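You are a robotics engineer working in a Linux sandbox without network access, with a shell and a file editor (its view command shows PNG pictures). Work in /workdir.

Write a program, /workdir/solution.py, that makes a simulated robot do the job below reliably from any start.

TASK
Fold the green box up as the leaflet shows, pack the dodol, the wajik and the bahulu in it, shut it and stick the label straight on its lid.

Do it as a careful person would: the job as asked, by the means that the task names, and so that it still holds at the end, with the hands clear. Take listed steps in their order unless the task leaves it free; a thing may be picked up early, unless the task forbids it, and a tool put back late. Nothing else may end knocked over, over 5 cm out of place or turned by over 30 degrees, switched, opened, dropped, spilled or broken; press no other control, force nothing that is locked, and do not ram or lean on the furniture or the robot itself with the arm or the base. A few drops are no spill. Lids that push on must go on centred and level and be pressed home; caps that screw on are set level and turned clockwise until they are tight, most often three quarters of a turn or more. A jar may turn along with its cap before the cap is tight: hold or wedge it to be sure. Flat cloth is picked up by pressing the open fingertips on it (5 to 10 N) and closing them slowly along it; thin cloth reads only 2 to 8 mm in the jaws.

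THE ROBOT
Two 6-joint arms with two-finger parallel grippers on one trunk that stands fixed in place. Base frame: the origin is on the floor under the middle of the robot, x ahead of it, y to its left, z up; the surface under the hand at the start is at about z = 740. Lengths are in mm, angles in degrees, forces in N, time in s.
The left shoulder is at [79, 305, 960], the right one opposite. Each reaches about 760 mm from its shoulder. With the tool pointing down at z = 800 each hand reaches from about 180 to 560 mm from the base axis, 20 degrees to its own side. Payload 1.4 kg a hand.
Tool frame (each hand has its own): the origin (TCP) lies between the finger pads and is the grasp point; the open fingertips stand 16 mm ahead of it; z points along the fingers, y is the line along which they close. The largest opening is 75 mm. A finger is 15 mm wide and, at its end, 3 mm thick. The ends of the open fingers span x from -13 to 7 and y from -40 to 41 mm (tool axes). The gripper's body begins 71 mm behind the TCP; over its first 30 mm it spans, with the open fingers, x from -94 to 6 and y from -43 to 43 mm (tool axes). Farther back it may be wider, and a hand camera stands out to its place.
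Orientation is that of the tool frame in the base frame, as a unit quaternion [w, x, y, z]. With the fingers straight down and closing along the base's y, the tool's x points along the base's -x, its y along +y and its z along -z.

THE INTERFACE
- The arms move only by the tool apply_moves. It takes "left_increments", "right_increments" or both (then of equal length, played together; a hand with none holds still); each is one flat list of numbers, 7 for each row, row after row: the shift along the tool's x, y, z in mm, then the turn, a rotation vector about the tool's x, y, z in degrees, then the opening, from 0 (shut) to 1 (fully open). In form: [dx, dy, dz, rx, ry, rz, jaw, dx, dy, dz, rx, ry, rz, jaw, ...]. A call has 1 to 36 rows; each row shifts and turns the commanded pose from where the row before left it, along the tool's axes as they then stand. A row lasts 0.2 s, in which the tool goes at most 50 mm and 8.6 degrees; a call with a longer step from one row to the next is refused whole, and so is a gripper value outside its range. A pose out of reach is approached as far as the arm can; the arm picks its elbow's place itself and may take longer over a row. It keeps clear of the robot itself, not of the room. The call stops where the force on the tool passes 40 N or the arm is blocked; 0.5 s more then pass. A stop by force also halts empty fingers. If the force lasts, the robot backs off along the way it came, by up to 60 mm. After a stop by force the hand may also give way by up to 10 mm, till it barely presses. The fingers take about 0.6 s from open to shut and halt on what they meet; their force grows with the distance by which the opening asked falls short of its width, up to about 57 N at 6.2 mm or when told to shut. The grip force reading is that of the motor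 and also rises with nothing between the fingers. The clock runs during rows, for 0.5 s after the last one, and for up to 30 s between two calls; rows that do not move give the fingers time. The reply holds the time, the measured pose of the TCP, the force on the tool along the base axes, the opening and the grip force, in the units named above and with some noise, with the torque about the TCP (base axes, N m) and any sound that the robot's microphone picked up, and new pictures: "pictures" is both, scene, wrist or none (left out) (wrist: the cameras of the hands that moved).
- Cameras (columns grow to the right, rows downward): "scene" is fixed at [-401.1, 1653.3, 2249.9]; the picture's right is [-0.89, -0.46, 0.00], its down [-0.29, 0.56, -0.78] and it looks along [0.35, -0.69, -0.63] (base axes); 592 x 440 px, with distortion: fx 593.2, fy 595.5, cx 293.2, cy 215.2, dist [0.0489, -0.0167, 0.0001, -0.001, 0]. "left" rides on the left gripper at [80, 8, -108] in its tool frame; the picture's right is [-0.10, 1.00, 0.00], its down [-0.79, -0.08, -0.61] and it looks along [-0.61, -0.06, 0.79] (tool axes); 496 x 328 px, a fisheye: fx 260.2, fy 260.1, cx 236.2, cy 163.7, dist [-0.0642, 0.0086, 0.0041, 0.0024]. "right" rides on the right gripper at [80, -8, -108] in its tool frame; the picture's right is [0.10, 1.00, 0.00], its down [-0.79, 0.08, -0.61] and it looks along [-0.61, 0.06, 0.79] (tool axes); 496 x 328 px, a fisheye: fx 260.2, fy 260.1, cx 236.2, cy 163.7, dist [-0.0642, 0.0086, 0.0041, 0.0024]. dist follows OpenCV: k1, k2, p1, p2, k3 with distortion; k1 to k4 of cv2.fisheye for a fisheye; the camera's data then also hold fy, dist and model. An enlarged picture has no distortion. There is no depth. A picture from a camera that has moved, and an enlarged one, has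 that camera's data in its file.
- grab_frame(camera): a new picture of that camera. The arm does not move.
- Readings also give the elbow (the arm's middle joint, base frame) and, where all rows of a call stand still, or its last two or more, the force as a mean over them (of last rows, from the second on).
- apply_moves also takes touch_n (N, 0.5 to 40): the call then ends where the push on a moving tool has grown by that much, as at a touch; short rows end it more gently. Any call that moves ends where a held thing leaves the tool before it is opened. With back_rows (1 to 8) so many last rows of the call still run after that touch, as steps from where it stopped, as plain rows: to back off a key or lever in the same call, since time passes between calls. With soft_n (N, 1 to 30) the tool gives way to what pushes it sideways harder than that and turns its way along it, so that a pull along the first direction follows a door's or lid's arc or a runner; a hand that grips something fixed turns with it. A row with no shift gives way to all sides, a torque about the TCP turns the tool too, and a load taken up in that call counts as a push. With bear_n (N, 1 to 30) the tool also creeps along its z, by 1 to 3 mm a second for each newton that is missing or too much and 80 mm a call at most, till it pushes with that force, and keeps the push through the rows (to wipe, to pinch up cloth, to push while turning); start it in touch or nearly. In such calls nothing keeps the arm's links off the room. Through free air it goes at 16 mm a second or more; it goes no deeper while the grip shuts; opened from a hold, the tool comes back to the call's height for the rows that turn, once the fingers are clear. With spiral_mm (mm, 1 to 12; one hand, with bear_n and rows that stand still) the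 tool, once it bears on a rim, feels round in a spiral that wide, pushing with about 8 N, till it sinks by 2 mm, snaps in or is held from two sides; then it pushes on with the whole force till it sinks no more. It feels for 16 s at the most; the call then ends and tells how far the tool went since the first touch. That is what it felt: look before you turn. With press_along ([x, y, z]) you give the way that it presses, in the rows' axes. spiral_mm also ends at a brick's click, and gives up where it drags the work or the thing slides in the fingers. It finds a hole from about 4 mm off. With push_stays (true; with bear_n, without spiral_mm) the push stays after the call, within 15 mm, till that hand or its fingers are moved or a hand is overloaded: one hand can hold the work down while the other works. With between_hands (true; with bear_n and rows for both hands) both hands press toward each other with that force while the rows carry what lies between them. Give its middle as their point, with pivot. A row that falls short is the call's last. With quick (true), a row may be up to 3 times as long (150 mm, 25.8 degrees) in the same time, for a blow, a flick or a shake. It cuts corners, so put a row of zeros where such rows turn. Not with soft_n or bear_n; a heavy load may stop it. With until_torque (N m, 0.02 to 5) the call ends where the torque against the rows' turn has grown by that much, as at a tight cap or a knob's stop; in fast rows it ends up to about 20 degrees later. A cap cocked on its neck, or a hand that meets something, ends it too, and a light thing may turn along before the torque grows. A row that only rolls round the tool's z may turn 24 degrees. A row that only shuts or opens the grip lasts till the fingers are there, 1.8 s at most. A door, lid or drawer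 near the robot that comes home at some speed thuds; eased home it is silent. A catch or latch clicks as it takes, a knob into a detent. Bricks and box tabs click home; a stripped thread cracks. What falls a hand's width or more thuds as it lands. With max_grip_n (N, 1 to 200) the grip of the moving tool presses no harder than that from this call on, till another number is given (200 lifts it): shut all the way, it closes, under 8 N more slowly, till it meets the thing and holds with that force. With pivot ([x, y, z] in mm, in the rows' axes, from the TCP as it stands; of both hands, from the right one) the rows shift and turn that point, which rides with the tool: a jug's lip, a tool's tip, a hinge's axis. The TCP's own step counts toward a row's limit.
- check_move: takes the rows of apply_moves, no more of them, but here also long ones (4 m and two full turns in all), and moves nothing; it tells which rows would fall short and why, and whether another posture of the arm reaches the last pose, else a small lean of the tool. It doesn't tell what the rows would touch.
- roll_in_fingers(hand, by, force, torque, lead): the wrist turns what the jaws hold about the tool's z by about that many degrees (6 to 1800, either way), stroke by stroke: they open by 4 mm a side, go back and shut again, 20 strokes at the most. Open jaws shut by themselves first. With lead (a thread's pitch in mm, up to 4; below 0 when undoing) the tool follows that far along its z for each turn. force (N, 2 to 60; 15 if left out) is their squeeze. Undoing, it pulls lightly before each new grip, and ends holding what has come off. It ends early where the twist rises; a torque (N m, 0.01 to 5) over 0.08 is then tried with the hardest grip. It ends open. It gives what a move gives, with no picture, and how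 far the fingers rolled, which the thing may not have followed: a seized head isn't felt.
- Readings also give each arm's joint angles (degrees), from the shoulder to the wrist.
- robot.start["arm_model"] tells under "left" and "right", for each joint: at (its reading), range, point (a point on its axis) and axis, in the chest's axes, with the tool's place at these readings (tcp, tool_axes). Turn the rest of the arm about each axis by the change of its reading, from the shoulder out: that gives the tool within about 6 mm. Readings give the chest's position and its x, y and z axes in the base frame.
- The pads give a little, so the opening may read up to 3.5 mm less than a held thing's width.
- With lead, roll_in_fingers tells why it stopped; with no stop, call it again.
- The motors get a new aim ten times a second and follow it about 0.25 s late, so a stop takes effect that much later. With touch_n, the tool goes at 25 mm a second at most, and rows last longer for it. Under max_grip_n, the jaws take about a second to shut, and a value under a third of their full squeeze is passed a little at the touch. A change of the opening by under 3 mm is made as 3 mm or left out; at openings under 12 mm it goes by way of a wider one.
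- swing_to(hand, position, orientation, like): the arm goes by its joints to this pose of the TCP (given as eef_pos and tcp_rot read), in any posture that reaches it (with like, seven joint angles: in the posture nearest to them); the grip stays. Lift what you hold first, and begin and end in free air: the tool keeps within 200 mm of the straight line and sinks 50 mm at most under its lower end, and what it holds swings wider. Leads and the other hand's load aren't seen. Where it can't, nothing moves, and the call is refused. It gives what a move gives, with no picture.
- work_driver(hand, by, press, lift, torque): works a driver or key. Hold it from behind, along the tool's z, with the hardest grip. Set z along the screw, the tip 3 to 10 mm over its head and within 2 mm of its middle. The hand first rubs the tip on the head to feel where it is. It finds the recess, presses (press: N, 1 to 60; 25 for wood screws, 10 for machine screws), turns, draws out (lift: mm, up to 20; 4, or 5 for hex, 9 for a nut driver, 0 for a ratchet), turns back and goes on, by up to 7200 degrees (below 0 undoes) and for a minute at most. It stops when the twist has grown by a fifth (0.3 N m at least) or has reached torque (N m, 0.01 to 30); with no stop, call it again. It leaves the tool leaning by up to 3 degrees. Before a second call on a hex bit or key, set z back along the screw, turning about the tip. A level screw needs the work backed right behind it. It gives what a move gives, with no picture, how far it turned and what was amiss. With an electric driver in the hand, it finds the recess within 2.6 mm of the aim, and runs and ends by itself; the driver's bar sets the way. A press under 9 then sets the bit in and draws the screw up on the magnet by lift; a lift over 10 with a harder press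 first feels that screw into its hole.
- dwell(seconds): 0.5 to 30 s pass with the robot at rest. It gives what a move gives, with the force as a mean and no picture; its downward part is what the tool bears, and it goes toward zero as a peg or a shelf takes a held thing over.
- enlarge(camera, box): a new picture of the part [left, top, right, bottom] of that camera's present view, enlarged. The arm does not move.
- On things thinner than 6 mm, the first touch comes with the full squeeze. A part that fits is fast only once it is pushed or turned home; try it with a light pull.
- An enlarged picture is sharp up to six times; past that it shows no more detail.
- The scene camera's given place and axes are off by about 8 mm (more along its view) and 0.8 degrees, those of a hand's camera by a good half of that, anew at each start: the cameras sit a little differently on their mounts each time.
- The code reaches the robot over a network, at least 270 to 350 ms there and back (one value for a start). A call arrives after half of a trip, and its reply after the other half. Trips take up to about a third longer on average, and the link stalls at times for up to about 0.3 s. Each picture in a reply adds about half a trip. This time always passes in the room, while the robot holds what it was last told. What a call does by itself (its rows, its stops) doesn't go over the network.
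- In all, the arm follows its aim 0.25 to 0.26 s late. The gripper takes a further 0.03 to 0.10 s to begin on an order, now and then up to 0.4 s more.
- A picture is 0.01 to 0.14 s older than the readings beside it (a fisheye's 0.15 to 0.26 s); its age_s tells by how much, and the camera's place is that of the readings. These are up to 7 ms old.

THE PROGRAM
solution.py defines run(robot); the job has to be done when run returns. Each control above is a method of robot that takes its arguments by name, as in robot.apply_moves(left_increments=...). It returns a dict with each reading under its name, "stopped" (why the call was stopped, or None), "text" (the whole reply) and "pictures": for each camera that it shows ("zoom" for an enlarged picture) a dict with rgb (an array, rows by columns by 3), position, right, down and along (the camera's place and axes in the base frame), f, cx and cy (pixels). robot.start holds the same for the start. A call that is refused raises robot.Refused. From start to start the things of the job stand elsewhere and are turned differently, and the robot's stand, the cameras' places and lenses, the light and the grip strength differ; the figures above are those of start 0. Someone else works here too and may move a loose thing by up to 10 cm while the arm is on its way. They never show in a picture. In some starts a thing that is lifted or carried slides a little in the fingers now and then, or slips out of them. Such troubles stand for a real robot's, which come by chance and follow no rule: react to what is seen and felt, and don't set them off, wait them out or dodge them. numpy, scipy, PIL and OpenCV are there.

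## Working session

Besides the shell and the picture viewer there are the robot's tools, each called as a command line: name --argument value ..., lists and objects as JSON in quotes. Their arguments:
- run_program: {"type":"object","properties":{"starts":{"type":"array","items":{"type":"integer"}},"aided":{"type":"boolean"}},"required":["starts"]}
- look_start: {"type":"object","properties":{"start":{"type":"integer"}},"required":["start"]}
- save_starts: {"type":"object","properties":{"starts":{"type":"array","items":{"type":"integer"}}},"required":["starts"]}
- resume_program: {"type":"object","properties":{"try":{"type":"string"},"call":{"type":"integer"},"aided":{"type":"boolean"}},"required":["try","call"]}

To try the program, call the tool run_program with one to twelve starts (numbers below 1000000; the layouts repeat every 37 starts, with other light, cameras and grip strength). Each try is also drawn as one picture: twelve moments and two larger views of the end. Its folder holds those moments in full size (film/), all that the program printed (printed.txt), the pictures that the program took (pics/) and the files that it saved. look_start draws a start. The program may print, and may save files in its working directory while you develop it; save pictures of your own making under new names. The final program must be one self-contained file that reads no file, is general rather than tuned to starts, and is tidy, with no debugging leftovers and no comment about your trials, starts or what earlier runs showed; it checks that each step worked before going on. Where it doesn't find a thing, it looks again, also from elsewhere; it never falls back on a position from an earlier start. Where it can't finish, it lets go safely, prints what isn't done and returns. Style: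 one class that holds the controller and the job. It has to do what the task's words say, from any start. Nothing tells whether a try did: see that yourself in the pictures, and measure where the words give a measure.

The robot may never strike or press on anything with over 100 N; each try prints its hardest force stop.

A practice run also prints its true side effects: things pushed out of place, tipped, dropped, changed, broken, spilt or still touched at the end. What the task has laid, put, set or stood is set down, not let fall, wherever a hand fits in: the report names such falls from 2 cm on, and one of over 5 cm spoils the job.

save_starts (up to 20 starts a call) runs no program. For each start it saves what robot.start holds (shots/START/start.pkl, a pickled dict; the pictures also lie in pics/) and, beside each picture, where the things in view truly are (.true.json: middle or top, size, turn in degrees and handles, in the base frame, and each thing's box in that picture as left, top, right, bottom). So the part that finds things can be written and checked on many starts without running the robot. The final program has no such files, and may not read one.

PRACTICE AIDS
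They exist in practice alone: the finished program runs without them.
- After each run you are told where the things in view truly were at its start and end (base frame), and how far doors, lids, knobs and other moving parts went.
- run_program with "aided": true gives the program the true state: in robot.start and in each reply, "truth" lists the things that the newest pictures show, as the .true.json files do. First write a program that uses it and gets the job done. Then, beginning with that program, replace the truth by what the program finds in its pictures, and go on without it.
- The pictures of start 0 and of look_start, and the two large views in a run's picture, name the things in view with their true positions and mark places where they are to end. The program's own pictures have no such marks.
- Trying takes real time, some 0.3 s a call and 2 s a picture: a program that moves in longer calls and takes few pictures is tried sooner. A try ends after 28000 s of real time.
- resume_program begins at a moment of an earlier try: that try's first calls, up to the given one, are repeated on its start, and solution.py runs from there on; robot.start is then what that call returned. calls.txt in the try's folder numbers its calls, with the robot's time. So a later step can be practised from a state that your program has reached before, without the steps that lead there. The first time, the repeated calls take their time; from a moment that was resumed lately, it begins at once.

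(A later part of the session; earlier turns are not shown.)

run_program --starts '[9,23,20,22,8,19,21,25,58]' --aided true

```text
start 9: the program ran to its end; ended at 186 s after 87 calls; force stops 0; side effects: none; picture: runs/025_start9/film.png
truly, at the start (base frame, mm): green box middle [311.0, 24.0, 741.0], turned -86.0 degrees; dodol middle [483.0, 202.0, 749.0], turned -97.0 degrees; green box inside top [315.0, 25.0, 743.0], turned -86.0 degrees; wajik middle [446.0, 346.0, 749.0], turned 127.0 degrees; bahulu middle [280.0, 440.0, 749.0], turned -47.0 degrees; label middle [361.0, -349.0, 815.0], turned -69.0 degrees; green box right front ear middle [234.0, -99.0, 741.0], turned to -0.0 degrees (shut 90.0, open 0.0); green box right outer wall middle [319.0, -105.0, 741.0], turned to -0.0 degrees (shut 90.0, open 0.0); green box front wall middle [226.0, 19.0, 741.0], turned to 0.0 degrees (shut 90.0, open 0.0); green box right wall top middle [321.0, -140.0, 741.0], turned to 0.0 degrees (shut 90.0, open 0.0); green box left inner wall middle [299.0, 223.0, 741.0], turned to 0.0 degrees (shut 90.0, open 0.0); green box right inner wall middle [323.0, -174.0, 741.0], turned to 0.0 degrees (shut 90.0, open 0.0); green box right back ear middle [402.0, -89.0, 741.0], turned to 0.0 degrees (shut 90.0, open 0.0); green box left wall top middle [301.0, 189.0, 741.0], turned to 0.0 degrees (shut 90.0, open 0.0); green box back wall middle [396.0, 30.0, 741.0], turned to -0.0 degrees (shut 90.0, open 0.0); green box left outer wall middle [303.0, 154.0, 741.0], turned to -0.0 degrees (shut 90.0, open 0.0)
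truly, at the end (base frame, mm): green box middle [311.0, 24.0, 741.0], turned -86.0 degrees; dodol middle [483.0, 202.0, 749.0], turned -97.0 degrees; green box inside top [315.0, 25.0, 743.0], turned -86.0 degrees; wajik middle [446.0, 346.0, 749.0], turned 127.0 degrees; bahulu middle [280.0, 440.0, 749.0], turned -47.0 degrees; label middle [361.0, -349.0, 815.0], turned -69.0 degrees; green box right lid wing middle [487.0, -75.0, 741.0], turned to 0.0 degrees (shut 90.0, open 0.0); green box lid middle [480.0, 35.0, 741.0], turned to -0.0 degrees (shut 90.0, open 0.0); green box right back ear middle [402.0, -89.0, 741.0], turned to 0.0 degrees (shut 90.0, open 0.0); green box back wall middle [396.0, 30.0, 741.0], turned to -0.0 degrees (shut 90.0, open 0.0); green box tuck flap middle [560.0, 40.0, 741.0], turned to -0.0 degrees (shut 90.0, open 0.0); leaflet middle [692.0, 13.0, 873.0], turned -83.0 degrees; green box right outer wall middle [319.0, -105.0, 741.0], turned to -0.0 degrees (shut 90.0, open 0.0); green box right wall top middle [321.0, -140.0, 741.0], turned to 0.0 degrees (shut 90.0, open 0.0); green box left lid wing middle [473.0, 145.0, 741.0], turned to 0.0 degrees (shut 90.0, open 0.0); green box left inner wall middle [299.0, 223.0, 741.0], turned to 0.0 degrees (shut 90.0, open 0.0)
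truly, parts that move: green box right front ear turns from 90 (shut) to 0 (open) degrees: -0 at the start, -0 to -0 on the way, -0 at the end; green box right outer wall turns from 90 (shut) to 0 (open) degrees: -0 at the start, -0 to -0 on the way, -0 at the end; green box front wall turns from 90 (shut) to 0 (open) degrees: 0 at the start, 0 to 0 on the way, 0 at the end; green box right wall top turns from 90 (shut) to 0 (open) degrees: 0 at the start, 0 to 0 on the way, 0 at the end; green box left inner wall turns from 90 (shut) to 0 (open) degrees: 0 at the start, 0 to 0 on the way, 0 at the end; green box right inner wall turns from 90 (shut) to 0 (open) degrees: 0 at the start, 0 to 0 on the way, 0 at the end; green box right back ear turns from 90 (shut) to 0 (open) degrees: 0 at the start, 0 to 0 on the way, 0 at the end; green box left wall top turns from 90 (shut) to 0 (open) degrees: 0 at the start, 0 to 0 on the way, 0 at the end

start 23: the program ran to its end; ended at 380 s after 201 calls; force stops 1, the hardest at 40 N; side effects: none; picture: runs/025_start23/film.png
truly, at the start (base frame, mm): green box middle [368.0, 42.0, 741.0], turned -87.0 degrees; dodol middle [667.0, 267.0, 749.0], turned -64.0 degrees; green box inside top [372.0, 42.0, 743.0], turned -87.0 degrees; wajik middle [527.0, 359.0, 749.0], turned 30.0 degrees; bahulu middle [396.0, 377.0, 749.0], turned 108.0 degrees; label middle [500.0, -179.0, 815.0], turned -126.0 degrees; green box right front ear middle [289.0, -81.0, 741.0], turned to -0.0 degrees (shut 90.0, open 0.0); green box left inner wall middle [359.0, 241.0, 741.0], turned to 0.0 degrees (shut 90.0, open 0.0); green box front wall middle [283.0, 38.0, 741.0], turned to 0.0 degrees (shut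 90.0, open 0.0); green box left wall top middle [360.0, 207.0, 741.0], turned to 0.0 degrees (shut 90.0, open 0.0); green box right outer wall middle [374.0, -88.0, 741.0], turned to -0.0 degrees (shut 90.0, open 0.0); green box left outer wall middle [362.0, 172.0, 741.0], turned to -0.0 degrees (shut 90.0, open 0.0); green box right wall top middle [375.0, -123.0, 741.0], turned to 0.0 degrees (shut 90.0, open 0.0); green box left back ear middle [446.0, 164.0, 741.0], turned to 0.0 degrees (shut 90.0, open 0.0); green box right inner wall middle [377.0, -157.0, 741.0], turned to 0.0 degrees (shut 90.0, open 0.0); green box left front ear middle [278.0, 157.0, 741.0], turned to -0.0 degrees (shut 90.0, open 0.0)
truly, at the end (base frame, mm): green box middle [369.0, 70.0, 742.0], turned -90.0 degrees; dodol middle [667.0, 267.0, 749.0], turned -64.0 degrees; green box inside top [373.0, 70.0, 743.0], turned -90.0 degrees; wajik middle [527.0, 359.0, 749.0], turned 30.0 degrees; bahulu middle [396.0, 377.0, 749.0], turned 108.0 degrees; label middle [500.0, -179.0, 815.0], turned -126.0 degrees; green box right inner wall middle [369.0, -36.0, 810.0], turned to 93.4 degrees (shut 90.0, open 0.0); green box right wall top middle [369.0, -64.0, 798.0], turned to 12.3 degrees (shut 90.0, open 0.0); green box right outer wall middle [369.0, -46.0, 768.0], turned to 57.0 degrees (shut 90.0, open 0.0); green box right front ear middle [285.0, -49.0, 742.0], turned to 0.0 degrees (shut 90.0, open 0.0); green box front wall middle [284.0, 70.0, 742.0], turned to 0.1 degrees (shut 90.0, open 0.0); green box right back ear middle [454.0, -49.0, 742.0], turned to 0.0 degrees (shut 90.0, open 0.0); green box back wall middle [455.0, 70.0, 742.0], turned to 0.0 degrees (shut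 90.0, open 0.0); green box right lid wing middle [539.0, -40.0, 742.0], turned to 0.0 degrees (shut 90.0, open 0.0); green box lid middle [539.0, 70.0, 742.0], turned to -0.0 degrees (shut 90.0, open 0.0); green box left outer wall middle [369.0, 200.0, 741.0], turned to -0.0 degrees (shut 90.0, open 0.0)
truly, parts that move: green box right front ear turns from 90 (shut) to 0 (open) degrees: -0 at the start, -0 to -0 on the way, 0 at the end; green box left inner wall turns from 90 (shut) to 0 (open) degrees: 0 at the start, 0 to 0.1 on the way, 0.1 at the end; green box front wall turns from 90 (shut) to 0 (open) degrees: 0 at the start, 0 to 0.1 on the way, 0.1 at the end; green box left wall top turns from 90 (shut) to 0 (open) degrees: 0 at the start, 0 to 0.3 on the way, 0.3 at the end; green box right outer wall turns from 90 (shut) to 0 (open) degrees: -0 at the start, -0.1 to 100.6 on the way, 57 at the end; green box left outer wall turns from 90 (shut) to 0 (open) degrees: -0 at the start, -0 to 1.6 on the way, -0 at the end; green box right wall top turns from 90 (shut) to 0 (open) degrees: 0 at the start, -2.9 to 26.1 on the way, 12.3 at the end; green box left back ear turns from 90 (shut) to 0 (open) degrees: 0 at the start, 0 to 1.5 on the way, 0.9 at the end

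start 20: the program ran to its end; ended at 1 s after 1 calls; force stops 0; side effects: none; picture: runs/025_start20/film.png
truly, at the start (base frame, mm): green box middle [367.0, 59.0, 741.0], turned -65.0 degrees; dodol middle [460.0, 486.0, 749.0], turned 169.0 degrees; green box inside top [370.0, 60.0, 743.0], turned -65.0 degrees; wajik middle [400.0, 334.0, 749.0], turned 74.0 degrees; bahulu middle [369.0, 443.0, 749.0], turned -8.0 degrees; label middle [430.0, -319.0, 815.0], turned -115.0 degrees; label feeder middle [469.0, -337.0, 777.0], turned -115.0 degrees; green box right inner wall middle [452.0, -121.0, 741.0], turned to 0.0 degrees (shut 90.0, open 0.0); green box right front ear middle [341.0, -85.0, 741.0], turned to -0.0 degrees (shut 90.0, open 0.0); green box right wall top middle [437.0, -90.0, 741.0], turned to 0.0 degrees (shut 90.0, open 0.0); green box right outer wall middle [422.0, -59.0, 741.0], turned to -0.0 degrees (shut 90.0, open 0.0); green box left inner wall middle [282.0, 239.0, 741.0], turned to 0.0 degrees (shut 90.0, open 0.0); green box left wall top middle [296.0, 208.0, 741.0], turned to 0.0 degrees (shut 90.0, open 0.0)
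truly, at the end (base frame, mm): green box middle [367.0, 59.0, 741.0], turned -65.0 degrees; dodol middle [460.0, 486.0, 749.0], turned 169.0 degrees; green box inside top [370.0, 60.0, 743.0], turned -65.0 degrees; wajik middle [400.0, 334.0, 749.0], turned 74.0 degrees; bahulu middle [369.0, 443.0, 749.0], turned -8.0 degrees; label middle [430.0, -319.0, 815.0], turned -115.0 degrees; label feeder middle [469.0, -337.0, 777.0], turned -115.0 degrees; green box right inner wall middle [452.0, -121.0, 741.0], turned to 0.0 degrees (shut 90.0, open 0.0); green box right front ear middle [341.0, -85.0, 741.0], turned to -0.0 degrees (shut 90.0, open 0.0); green box right wall top middle [437.0, -90.0, 741.0], turned to 0.0 degrees (shut 90.0, open 0.0); green box right outer wall middle [422.0, -59.0, 741.0], turned to -0.0 degrees (shut 90.0, open 0.0); green box left inner wall middle [282.0, 239.0, 741.0], turned to 0.0 degrees (shut 90.0, open 0.0); green box left wall top middle [296.0, 208.0, 741.0], turned to 0.0 degrees (shut 90.0, open 0.0)
truly, parts that move: green box right inner wall turns from 90 (shut) to 0 (open) degrees: 0 at the start, 0 to 0 on the way, 0 at the end; green box right front ear turns from 90 (shut) to 0 (open) degrees: -0 at the start, -0 to -0 on the way, -0 at the end; green box right wall top turns from 90 (shut) to 0 (open) degrees: 0 at the start, 0 to 0 on the way, 0 at the end; green box right outer wall turns from 90 (shut) to 0 (open) degrees: -0 at the start, -0 to -0 on the way, -0 at the end; green box left inner wall turns from 90 (shut) to 0 (open) degrees: 0 at the start, 0 to 0 on the way, 0 at the end; green box left wall top turns from 90 (shut) to 0 (open) degrees: 0 at the start, 0 to 0 on the way, 0 at the end

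start 22: the program ran to its end; ended at 164 s after 86 calls; force stops 0; side effects: none; picture: runs/025_start22/film.png
truly, at the start (base frame, mm): green box middle [305.0, -53.0, 741.0], turned -88.0 degrees; dodol middle [567.0, 133.0, 749.0], turned -11.0 degrees; green box inside top [309.0, -52.0, 743.0], turned -88.0 degrees; wajik middle [459.0, 240.0, 749.0], turned 154.0 degrees; bahulu middle [288.0, 271.0, 749.0], turned -12.0 degrees; label middle [579.0, -324.0, 815.0], turned -128.0 degrees; green box left inner wall middle [298.0, 146.0, 741.0], turned to 0.0 degrees (shut 90.0, open 0.0); green box front wall middle [219.0, -55.0, 741.0], turned to -0.0 degrees (shut 90.0, open 0.0); green box left wall top middle [300.0, 112.0, 741.0], turned to 0.0 degrees (shut 90.0, open 0.0); green box right front ear middle [224.0, -174.0, 741.0], turned to -0.0 degrees (shut 90.0, open 0.0); green box right outer wall middle [309.0, -183.0, 741.0], turned to -0.0 degrees (shut 90.0, open 0.0); green box left back ear middle [385.0, 69.0, 741.0], turned to 0.0 degrees (shut 90.0, open 0.0); green box back wall middle [390.0, -50.0, 741.0], turned to -0.0 degrees (shut 90.0, open 0.0); green box left outer wall middle [301.0, 77.0, 741.0], turned to -0.0 degrees (shut 90.0, open 0.0); green box right wall top middle [310.0, -217.0, 741.0], turned to 0.0 degrees (shut 90.0, open 0.0); green box right back ear middle [392.0, -169.0, 741.0], turned to 0.0 degrees (shut 90.0, open 0.0)
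truly, at the end (base frame, mm): green box middle [305.0, -53.0, 741.0], turned -88.0 degrees; dodol middle [567.0, 133.0, 749.0], turned -11.0 degrees; green box inside top [309.0, -52.0, 743.0], turned -88.0 degrees; wajik middle [459.0, 240.0, 749.0], turned 154.0 degrees; bahulu middle [288.0, 271.0, 749.0], turned -12.0 degrees; label middle [579.0, -324.0, 815.0], turned -128.0 degrees; green box back wall middle [390.0, -50.0, 741.0], turned to -0.0 degrees (shut 90.0, open 0.0); green box lid middle [474.0, -47.0, 741.0], turned to -0.0 degrees (shut 90.0, open 0.0); green box left back ear middle [385.0, 69.0, 741.0], turned to 0.0 degrees (shut 90.0, open 0.0); green box left lid wing middle [471.0, 63.0, 741.0], turned to 0.0 degrees (shut 90.0, open 0.0); green box tuck flap middle [554.0, -45.0, 741.0], turned to -0.0 degrees (shut 90.0, open 0.0); green box left outer wall middle [301.0, 77.0, 741.0], turned to -0.0 degrees (shut 90.0, open 0.0); green box right lid wing middle [478.0, -157.0, 741.0], turned to 0.0 degrees (shut 90.0, open 0.0); green box right back ear middle [392.0, -169.0, 741.0], turned to 0.0 degrees (shut 90.0, open 0.0); green box left wall top middle [300.0, 112.0, 741.0], turned to 0.0 degrees (shut 90.0, open 0.0); green box right outer wall middle [309.0, -183.0, 741.0], turned to -0.0 degrees (shut 90.0, open 0.0)
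truly, parts that move: green box left inner wall turns from 90 (shut) to 0 (open) degrees: 0 at the start, 0 to 0 on the way, 0 at the end; green box front wall turns from 90 (shut) to 0 (open) degrees: -0 at the start, -0 to -0 on the way, -0 at the end; green box left wall top turns from 90 (shut) to 0 (open) degrees: 0 at the start, 0 to 0 on the way, 0 at the end; green box right front ear turns from 90 (shut) to 0 (open) degrees: -0 at the start, -0 to -0 on the way, -0 at the end; green box right outer wall turns from 90 (shut) to 0 (open) degrees: -0 at the start, -0 to -0 on the way, -0 at the end; green box left back ear turns from 90 (shut) to 0 (open) degrees: 0 at the start, 0 to 0 on the way, 0 at the end; green box back wall turns from 90 (shut) to 0 (open) degrees: -0 at the start, -0 to -0 on the way, -0 at the end; green box left outer wall turns from 90 (shut) to 0 (open) degrees: -0 at the start, -0 to -0 on the way, -0 at the end

start 8: the program ran to its end; ended at 155 s after 86 calls; force stops 0; side effects: none; picture: runs/025_start8/film.png
truly, at the start (base frame, mm): green box middle [349.0, -46.0, 741.0], turned -103.0 degrees; dodol middle [472.0, 275.0, 749.0], turned -50.0 degrees; green box inside top [353.0, -47.0, 743.0], turned -103.0 degrees; wajik middle [443.0, 404.0, 749.0], turned 6.0 degrees; bahulu middle [268.0, 157.0, 749.0], turned 124.0 degrees; label middle [525.0, -305.0, 815.0], turned -103.0 degrees; green box front wall middle [266.0, -27.0, 741.0], turned to 0.0 degrees (shut 90.0, open 0.0); green box right outer wall middle [321.0, -173.0, 741.0], turned to -0.0 degrees (shut 90.0, open 0.0); green box right front ear middle [241.0, -143.0, 741.0], turned to -0.0 degrees (shut 90.0, open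 0.0); green box back wall middle [433.0, -65.0, 741.0], turned to -0.0 degrees (shut 90.0, open 0.0); green box right wall top middle [313.0, -207.0, 741.0], turned to 0.0 degrees (shut 90.0, open 0.0); green box right back ear middle [405.0, -180.0, 741.0], turned to 0.0 degrees (shut 90.0, open 0.0); green box right inner wall middle [306.0, -240.0, 741.0], turned to 0.0 degrees (shut 90.0, open 0.0); green box left front ear middle [293.0, 89.0, 741.0], turned to -0.0 degrees (shut 90.0, open 0.0); green box left outer wall middle [378.0, 81.0, 741.0], turned to -0.0 degrees (shut 90.0, open 0.0); green box left inner wall middle [393.0, 149.0, 741.0], turned to 0.0 degrees (shut 90.0, open 0.0)
truly, at the end (base frame, mm): green box middle [349.0, -46.0, 741.0], turned -103.0 degrees; dodol middle [472.0, 275.0, 749.0], turned -50.0 degrees; green box inside top [353.0, -47.0, 743.0], turned -103.0 degrees; wajik middle [443.0, 404.0, 749.0], turned 6.0 degrees; bahulu middle [268.0, 157.0, 749.0], turned 124.0 degrees; label middle [525.0, -305.0, 815.0], turned -103.0 degrees; green box back wall middle [433.0, -65.0, 741.0], turned to -0.0 degrees (shut 90.0, open 0.0); green box lid middle [515.0, -83.0, 741.0], turned to -0.0 degrees (shut 90.0, open 0.0); green box left back ear middle [457.0, 52.0, 741.0], turned to 0.0 degrees (shut 90.0, open 0.0); green box left lid wing middle [539.0, 25.0, 741.0], turned to 0.0 degrees (shut 90.0, open 0.0); green box right back ear middle [405.0, -180.0, 741.0], turned to 0.0 degrees (shut 90.0, open 0.0); green box tuck flap middle [593.0, -101.0, 741.0], turned to -0.0 degrees (shut 90.0, open 0.0); green box right lid wing middle [491.0, -190.0, 741.0], turned to 0.0 degrees (shut 90.0, open 0.0); green box left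 outer wall middle [378.0, 81.0, 741.0], turned to -0.0 degrees (shut 90.0, open 0.0); green box left wall top middle [385.0, 115.0, 741.0], turned to 0.0 degrees (shut 90.0, open 0.0); green box right outer wall middle [321.0, -173.0, 741.0], turned to -0.0 degrees (shut 90.0, open 0.0)
truly, parts that move: green box front wall turns from 90 (shut) to 0 (open) degrees: 0 at the start, 0 to 0 on the way, 0 at the end; green box right outer wall turns from 90 (shut) to 0 (open) degrees: -0 at the start, -0 to -0 on the way, -0 at the end; green box right front ear turns from 90 (shut) to 0 (open) degrees: -0 at the start, -0 to -0 on the way, -0 at the end; green box back wall turns from 90 (shut) to 0 (open) degrees: -0 at the start, -0 to -0 on the way, -0 at the end; green box right wall top turns from 90 (shut) to 0 (open) degrees: 0 at the start, 0 to 0 on the way, 0 at the end; green box right back ear turns from 90 (shut) to 0 (open) degrees: 0 at the start, 0 to 0 on the way, 0 at the end; green box right inner wall turns from 90 (shut) to 0 (open) degrees: 0 at the start, 0 to 0 on the way, 0 at the end; green box left front ear turns from 90 (shut) to 0 (open) degrees: -0 at the start, -0 to -0 on the way, -0 at the end

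start 19: the program ran to its end; ended at 177 s after 87 calls; force stops 0; side effects: none; picture: runs/025_start19/film.png
truly, at the start (base frame, mm): green box middle [343.0, 121.0, 741.0], turned -106.0 degrees; dodol middle [522.0, 490.0, 749.0], turned 60.0 degrees; green box inside top [347.0, 120.0, 743.0], turned -106.0 degrees; wajik middle [497.0, 344.0, 749.0], turned 119.0 degrees; bahulu middle [410.0, 464.0, 749.0], turned -160.0 degrees; label middle [550.0, -291.0, 815.0], turned -87.0 degrees; green box right outer wall middle [306.0, -4.0, 741.0], turned to -0.0 degrees (shut 90.0, open 0.0); green box right wall top middle [296.0, -37.0, 741.0], turned to 0.0 degrees (shut 90.0, open 0.0); green box right front ear middle [229.0, 31.0, 741.0], turned to -0.0 degrees (shut 90.0, open 0.0); green box right inner wall middle [287.0, -70.0, 741.0], turned to 0.0 degrees (shut 90.0, open 0.0); green box right back ear middle [390.0, -17.0, 741.0], turned to 0.0 degrees (shut 90.0, open 0.0); green box front wall middle [261.0, 145.0, 741.0], turned to 0.0 degrees (shut 90.0, open 0.0); green box left inner wall middle [399.0, 312.0, 741.0], turned to 0.0 degrees (shut 90.0, open 0.0); green box back wall middle [425.0, 97.0, 741.0], turned to -0.0 degrees (shut 90.0, open 0.0); green box left front ear middle [296.0, 259.0, 741.0], turned to -0.0 degrees (shut 90.0, open 0.0); green box left wall top middle [389.0, 279.0, 741.0], turned to 0.0 degrees (shut 90.0, open 0.0)
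truly, at the end (base frame, mm): green box middle [343.0, 121.0, 741.0], turned -106.0 degrees; dodol middle [522.0, 490.0, 749.0], turned 60.0 degrees; green box inside top [347.0, 120.0, 743.0], turned -106.0 degrees; wajik middle [497.0, 344.0, 749.0], turned 119.0 degrees; bahulu middle [410.0, 464.0, 749.0], turned -160.0 degrees; label middle [550.0, -291.0, 815.0], turned -87.0 degrees; label feeder middle [593.0, -289.0, 777.0], turned -87.0 degrees; green box left front ear middle [296.0, 259.0, 741.0], turned to -0.0 degrees (shut 90.0, open 0.0); green box left inner wall middle [399.0, 312.0, 741.0], turned to 0.0 degrees (shut 90.0, open 0.0); green box left wall top middle [389.0, 279.0, 741.0], turned to 0.0 degrees (shut 90.0, open 0.0); green box left outer wall middle [380.0, 246.0, 741.0], turned to -0.0 degrees (shut 90.0, open 0.0); green box right lid wing middle [475.0, -33.0, 741.0], turned to 0.0 degrees (shut 90.0, open 0.0); green box right inner wall middle [287.0, -70.0, 741.0], turned to 0.0 degrees (shut 90.0, open 0.0); green box right back ear middle [390.0, -17.0, 741.0], turned to 0.0 degrees (shut 90.0, open 0.0); green box front wall middle [261.0, 145.0, 741.0], turned to 0.0 degrees (shut 90.0, open 0.0); green box left back ear middle [457.0, 211.0, 741.0], turned to 0.0 degrees (shut 90.0, open 0.0)
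truly, parts that move: green box right outer wall turns from 90 (shut) to 0 (open) degrees: -0 at the start, -0 to -0 on the way, -0 at the end; green box right wall top turns from 90 (shut) to 0 (open) degrees: 0 at the start, 0 to 0 on the way, 0 at the end; green box right front ear turns from 90 (shut) to 0 (open) degrees: -0 at the start, -0 to -0 on the way, -0 at the end; green box right inner wall turns from 90 (shut) to 0 (open) degrees: 0 at the start, 0 to 0 on the way, 0 at the end; green box right back ear turns from 90 (shut) to 0 (open) degrees: 0 at the start, 0 to 0 on the way, 0 at the end; green box front wall turns from 90 (shut) to 0 (open) degrees: 0 at the start, 0 to 0 on the way, 0 at the end; green box left inner wall turns from 90 (shut) to 0 (open) degrees: 0 at the start, 0 to 0 on the way, 0 at the end; green box back wall turns from 90 (shut) to 0 (open) degrees: -0 at the start, -0 to -0 on the way, -0 at the end

start 21: the program ran to its end; ended at 222 s after 127 calls; force stops 0; side effects: none; picture: runs/025_start21/film.png
truly, at the start (base frame, mm): green box middle [324.0, -73.0, 741.0], turned -74.0 degrees; dodol middle [523.0, 227.0, 749.0], turned -177.0 degrees; green box inside top [328.0, -72.0, 743.0], turned -74.0 degrees; wajik middle [301.0, 406.0, 749.0], turned -122.0 degrees; bahulu middle [433.0, 231.0, 749.0], turned -87.0 degrees; label middle [482.0, -347.0, 815.0], turned -82.0 degrees; green box front wall middle [242.0, -97.0, 741.0], turned to 0.0 degrees (shut 90.0, open 0.0); green box back wall middle [407.0, -50.0, 741.0], turned to -0.0 degrees (shut 90.0, open 0.0); green box right outer wall middle [360.0, -198.0, 741.0], turned to -0.0 degrees (shut 90.0, open 0.0); green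 box right front ear middle [276.0, -210.0, 741.0], turned to -0.0 degrees (shut 90.0, open 0.0); green box left outer wall middle [289.0, 52.0, 741.0], turned to -0.0 degrees (shut 90.0, open 0.0); green box right back ear middle [438.0, -164.0, 741.0], turned to 0.0 degrees (shut 90.0, open 0.0); green box left front ear middle [211.0, 18.0, 741.0], turned to -0.0 degrees (shut 90.0, open 0.0); green box left back ear middle [373.0, 64.0, 741.0], turned to 0.0 degrees (shut 90.0, open 0.0); green box right wall top middle [370.0, -232.0, 741.0], turned to 0.0 degrees (shut 90.0, open 0.0); green box lid middle [487.0, -27.0, 741.0], turned to -0.0 degrees (shut 90.0, open 0.0)
truly, at the end (base frame, mm): green box middle [327.0, -70.0, 742.0], turned -75.0 degrees; dodol middle [517.0, 173.0, 749.0], turned -177.0 degrees; green box inside top [331.0, -69.0, 743.0], turned -75.0 degrees; wajik middle [301.0, 406.0, 749.0], turned -122.0 degrees; bahulu middle [433.0, 232.0, 749.0], turned -87.0 degrees; label middle [489.0, -29.0, 744.0], turned -76.0 degrees; green box right back ear middle [439.0, -164.0, 742.0], turned to 0.0 degrees (shut 90.0, open 0.0); green box right outer wall middle [361.0, -196.0, 742.0], turned to 0.0 degrees (shut 90.0, open 0.0); green box right lid wing middle [520.0, -133.0, 742.0], turned to 0.0 degrees (shut 90.0, open 0.0); green box right wall top middle [370.0, -230.0, 742.0], turned to -0.0 degrees (shut 90.0, open 0.0); green box back wall middle [410.0, -48.0, 742.0], turned to -0.0 degrees (shut 90.0, open 0.0); green box right inner wall middle [379.0, -263.0, 742.0], turned to -0.0 degrees (shut 90.0, open 0.0); green box lid middle [491.0, -27.0, 741.0], turned to 0.0 degrees (shut 90.0, open 0.0); green box left lid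 wing middle [463.0, 80.0, 742.0], turned to 0.1 degrees (shut 90.0, open 0.0); green box right front ear middle [277.0, -207.0, 742.0], turned to 0.0 degrees (shut 90.0, open 0.0); green box left back ear middle [378.0, 66.0, 742.0], turned to 0.1 degrees (shut 90.0, open 0.0)
truly, parts that move: green box front wall turns from 90 (shut) to 0 (open) degrees: 0 at the start, 0 to 0 on the way, -0 at the end; green box back wall turns from 90 (shut) to 0 (open) degrees: -0 at the start, -0 to -0 on the way, -0 at the end; green box right outer wall turns from 90 (shut) to 0 (open) degrees: -0 at the start, -0 to -0 on the way, 0 at the end; green box right front ear turns from 90 (shut) to 0 (open) degrees: -0 at the start, -0 to -0 on the way, 0 at the end; green box left outer wall turns from 90 (shut) to 0 (open) degrees: -0 at the start, -0 to 0.1 on the way, 0.1 at the end; green box right back ear turns from 90 (shut) to 0 (open) degrees: 0 at the start, 0 to 0 on the way, 0 at the end; green box left front ear turns from 90 (shut) to 0 (open) degrees: -0 at the start, -0 to -0 on the way, -0 at the end; green box left back ear turns from 90 (shut) to 0 (open) degrees: 0 at the start, 0 to 0.1 on the way, 0.1 at the end

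start 25: the program ran to its end; ended at 166 s after 86 calls; force stops 0; side effects: none; picture: runs/025_start25/film.png
truly, at the start (base frame, mm): green box middle [420.0, 9.0, 741.0], turned -116.0 degrees; dodol middle [591.0, 127.0, 749.0], turned -112.0 degrees; green box inside top [423.0, 8.0, 743.0], turned -116.0 degrees; wajik middle [548.0, 281.0, 749.0], turned 5.0 degrees; bahulu middle [399.0, 272.0, 749.0], turned -46.0 degrees; label middle [441.0, -482.0, 815.0], turned -86.0 degrees; green box right outer wall middle [363.0, -107.0, 741.0], turned to -0.0 degrees (shut 90.0, open 0.0); green box right wall top middle [347.0, -139.0, 741.0], turned to 0.0 degrees (shut 90.0, open 0.0); green box right front ear middle [292.0, -60.0, 741.0], turned to -0.0 degrees (shut 90.0, open 0.0); green box right inner wall middle [332.0, -169.0, 741.0], turned to 0.0 degrees (shut 90.0, open 0.0); green box left front ear middle [396.0, 153.0, 741.0], turned to -0.0 degrees (shut 90.0, open 0.0); green box right back ear middle [443.0, -134.0, 741.0], turned to 0.0 degrees (shut 90.0, open 0.0); green box front wall middle [343.0, 47.0, 741.0], turned to 0.0 degrees (shut 90.0, open 0.0); green box left outer wall middle [477.0, 126.0, 741.0], turned to -0.0 degrees (shut 90.0, open 0.0); green box left wall top middle [492.0, 158.0, 741.0], turned to 0.0 degrees (shut 90.0, open 0.0); green box left inner wall middle [507.0, 188.0, 741.0], turned to 0.0 degrees (shut 90.0, open 0.0)
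truly, at the end (base frame, mm): green box middle [420.0, 9.0, 741.0], turned -116.0 degrees; dodol middle [591.0, 127.0, 749.0], turned -112.0 degrees; green box inside top [423.0, 8.0, 743.0], turned -116.0 degrees; wajik middle [548.0, 281.0, 749.0], turned 5.0 degrees; bahulu middle [399.0, 272.0, 749.0], turned -46.0 degrees; label middle [441.0, -482.0, 815.0], turned -86.0 degrees; green box right inner wall middle [332.0, -169.0, 741.0], turned to 0.0 degrees (shut 90.0, open 0.0); green box right back ear middle [443.0, -134.0, 741.0], turned to 0.0 degrees (shut 90.0, open 0.0); green box right wall top middle [347.0, -139.0, 741.0], turned to 0.0 degrees (shut 90.0, open 0.0); green box right lid wing middle [524.0, -164.0, 741.0], turned to 0.0 degrees (shut 90.0, open 0.0); green box right outer wall middle [363.0, -107.0, 741.0], turned to -0.0 degrees (shut 90.0, open 0.0); green box right front ear middle [292.0, -60.0, 741.0], turned to -0.0 degrees (shut 90.0, open 0.0); label feeder middle [484.0, -479.0, 777.0], turned -86.0 degrees; green box back wall middle [497.0, -28.0, 741.0], turned to -0.0 degrees (shut 90.0, open 0.0); green box lid middle [572.0, -65.0, 741.0], turned to -0.0 degrees (shut 90.0, open 0.0); green box tuck flap middle [644.0, -100.0, 741.0], turned to -0.0 degrees (shut 90.0, open 0.0)
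truly, parts that move: green box right outer wall turns from 90 (shut) to 0 (open) degrees: -0 at the start, -0 to -0 on the way, -0 at the end; green box right wall top turns from 90 (shut) to 0 (open) degrees: 0 at the start, 0 to 0 on the way, 0 at the end; green box right front ear turns from 90 (shut) to 0 (open) degrees: -0 at the start, -0 to -0 on the way, -0 at the end; green box right inner wall turns from 90 (shut) to 0 (open) degrees: 0 at the start, 0 to 0 on the way, 0 at the end; green box left front ear turns from 90 (shut) to 0 (open) degrees: -0 at the start, -0 to -0 on the way, -0 at the end; green box right back ear turns from 90 (shut) to 0 (open) degrees: 0 at the start, 0 to 0 on the way, 0 at the end; green box front wall turns from 90 (shut) to 0 (open) degrees: 0 at the start, 0 to 0 on the way, 0 at the end; green box left outer wall turns from 90 (shut) to 0 (open) degrees: -0 at the start, -0 to -0 on the way, -0 at the end

start 58: the program ran to its end; ended at 298 s after 166 calls; force stops 0; side effects: none; picture: runs/025_start58/film.png
truly, at the start (base frame, mm): green box middle [324.0, -73.0, 741.0], turned -74.0 degrees; dodol middle [523.0, 227.0, 749.0], turned -177.0 degrees; green box inside top [328.0, -72.0, 743.0], turned -74.0 degrees; wajik middle [301.0, 406.0, 749.0], turned -122.0 degrees; bahulu middle [433.0, 231.0, 749.0], turned -87.0 degrees; label middle [482.0, -347.0, 815.0], turned -82.0 degrees; green box front wall middle [242.0, -97.0, 741.0], turned to 0.0 degrees (shut 90.0, open 0.0); green box left front ear middle [211.0, 18.0, 741.0], turned to -0.0 degrees (shut 90.0, open 0.0); green box left inner wall middle [270.0, 118.0, 741.0], turned to 0.0 degrees (shut 90.0, open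 0.0); green box left outer wall middle [289.0, 52.0, 741.0], turned to -0.0 degrees (shut 90.0, open 0.0); green box left wall top middle [279.0, 85.0, 741.0], turned to 0.0 degrees (shut 90.0, open 0.0); green box back wall middle [407.0, -50.0, 741.0], turned to -0.0 degrees (shut 90.0, open 0.0); green box right front ear middle [276.0, -210.0, 741.0], turned to -0.0 degrees (shut 90.0, open 0.0); green box right outer wall middle [360.0, -198.0, 741.0], turned to -0.0 degrees (shut 90.0, open 0.0); green box left back ear middle [373.0, 64.0, 741.0], turned to 0.0 degrees (shut 90.0, open 0.0); green box right wall top middle [370.0, -232.0, 741.0], turned to 0.0 degrees (shut 90.0, open 0.0)
truly, at the end (base frame, mm): green box middle [327.0, -72.0, 741.0], turned -76.0 degrees; dodol middle [343.0, -130.0, 752.0], turned -76.0 degrees; green box inside top [331.0, -71.0, 743.0], turned -76.0 degrees; wajik middle [301.0, 406.0, 749.0], turned -122.0 degrees; bahulu middle [433.0, 231.0, 749.0], turned -87.0 degrees; label middle [487.0, -35.0, 743.0], turned -76.0 degrees; green box right wall top middle [366.0, -233.0, 742.0], turned to -0.0 degrees (shut 90.0, open 0.0); green box right outer wall middle [358.0, -199.0, 742.0], turned to 0.0 degrees (shut 90.0, open 0.0); green box right inner wall middle [374.0, -266.0, 742.0], turned to -0.0 degrees (shut 90.0, open 0.0); green box right front ear middle [274.0, -208.0, 742.0], turned to 0.1 degrees (shut 90.0, open 0.0); green box left lid wing middle [465.0, 75.0, 742.0], turned to 0.1 degrees (shut 90.0, open 0.0); green box right back ear middle [437.0, -168.0, 742.0], turned to 0.1 degrees (shut 90.0, open 0.0); green box left back ear middle [380.0, 63.0, 742.0], turned to 0.0 degrees (shut 90.0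, open 0.0); green box left inner wall middle [279.0, 121.0, 742.0], turned to -0.0 degrees (shut 90.0, open 0.0); green box left wall top middle [288.0, 88.0, 742.0], turned to -0.0 degrees (shut 90.0, open 0.0); label feeder middle [525.0, -341.0, 777.0], turned -82.0 degrees
truly, parts that move: green box front wall turns from 90 (shut) to 0 (open) degrees: 0 at the start, 0 to 0 on the way, 0 at the end; green box left front ear turns from 90 (shut) to 0 (open) degrees: -0 at the start, -0 to -0 on the way, -0 at the end; green box left inner wall turns from 90 (shut) to 0 (open) degrees: 0 at the start, 0 to 0 on the way, -0 at the end; green box left outer wall turns from 90 (shut) to 0 (open) degrees: -0 at the start, -0 to -0 on the way, 0 at the end; green box left wall top turns from 90 (shut) to 0 (open) degrees: 0 at the start, 0 to 0 on the way, -0 at the end; green box back wall turns from 90 (shut) to 0 (open) degrees: -0 at the start, -0 to -0 on the way, 0 at the end; green box right front ear turns from 90 (shut) to 0 (open) degrees: -0 at the start, -0 to 0.1 on the way, 0.1 at the end; green box right outer wall turns from 90 (shut) to 0 (open) degrees: -0 at the start, -0 to 0.1 on the way, 0 at the end
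```

```bash
cd /workdir; ls; ls runs | tail -15; wc -l src/*.py ex/*.py
```

```text
an1.py
an10.py
an11.py
an12.py
an2.py
an3.py
an4.py
an5.py
an6.py
an7.py
an8.py
an9.py
an9.txt
blk.py
cal9.pkl
ck.sh
diag.py
dry.py
e1.py
e10.py
e11.py
e2.py
e3.py
e4.py
e5.py
e6.py
e7.py
e8.py
e9.py
ed.py
ex
lay.py
lib0.py
lib1.py
m1.py
m2.py
m3.py
m4.py
m5.py
m6.py
m6b.py
m7.py
m8.py
many.sh
maps.py
maps2.py
mk.sh
mont.py
pics
runs
sh.sh
shots
sim
sm.sh
solution.py
src
start0
t1.py
t2.py
t3.py
t4.py
t5.py
v
vis0.py
vw.py
023_start9
024_start19
024_start21
024_start22
024_start8
024_start9
025_start19
025_start20
025_start21
025_start22
025_start23
025_start25
025_start58
025_start8
025_start9
   157 src/00_head.py
   107 src/01_const.py
   223 src/10_arm.py
   145 src/15_room.py
   428 src/20_vision.py
   135 src/25_things.py
   277 src/30_plan.py
   380 src/40_fold.py
   327 src/50_pack.py
    52 src/60_work.py
     4 src/99_run.py
    58 ex/dev.py
   130 ex/x1.py
    68 ex/x2.py
    18 ex/x3.py
    38 ex/x4.py
  2547 total
```

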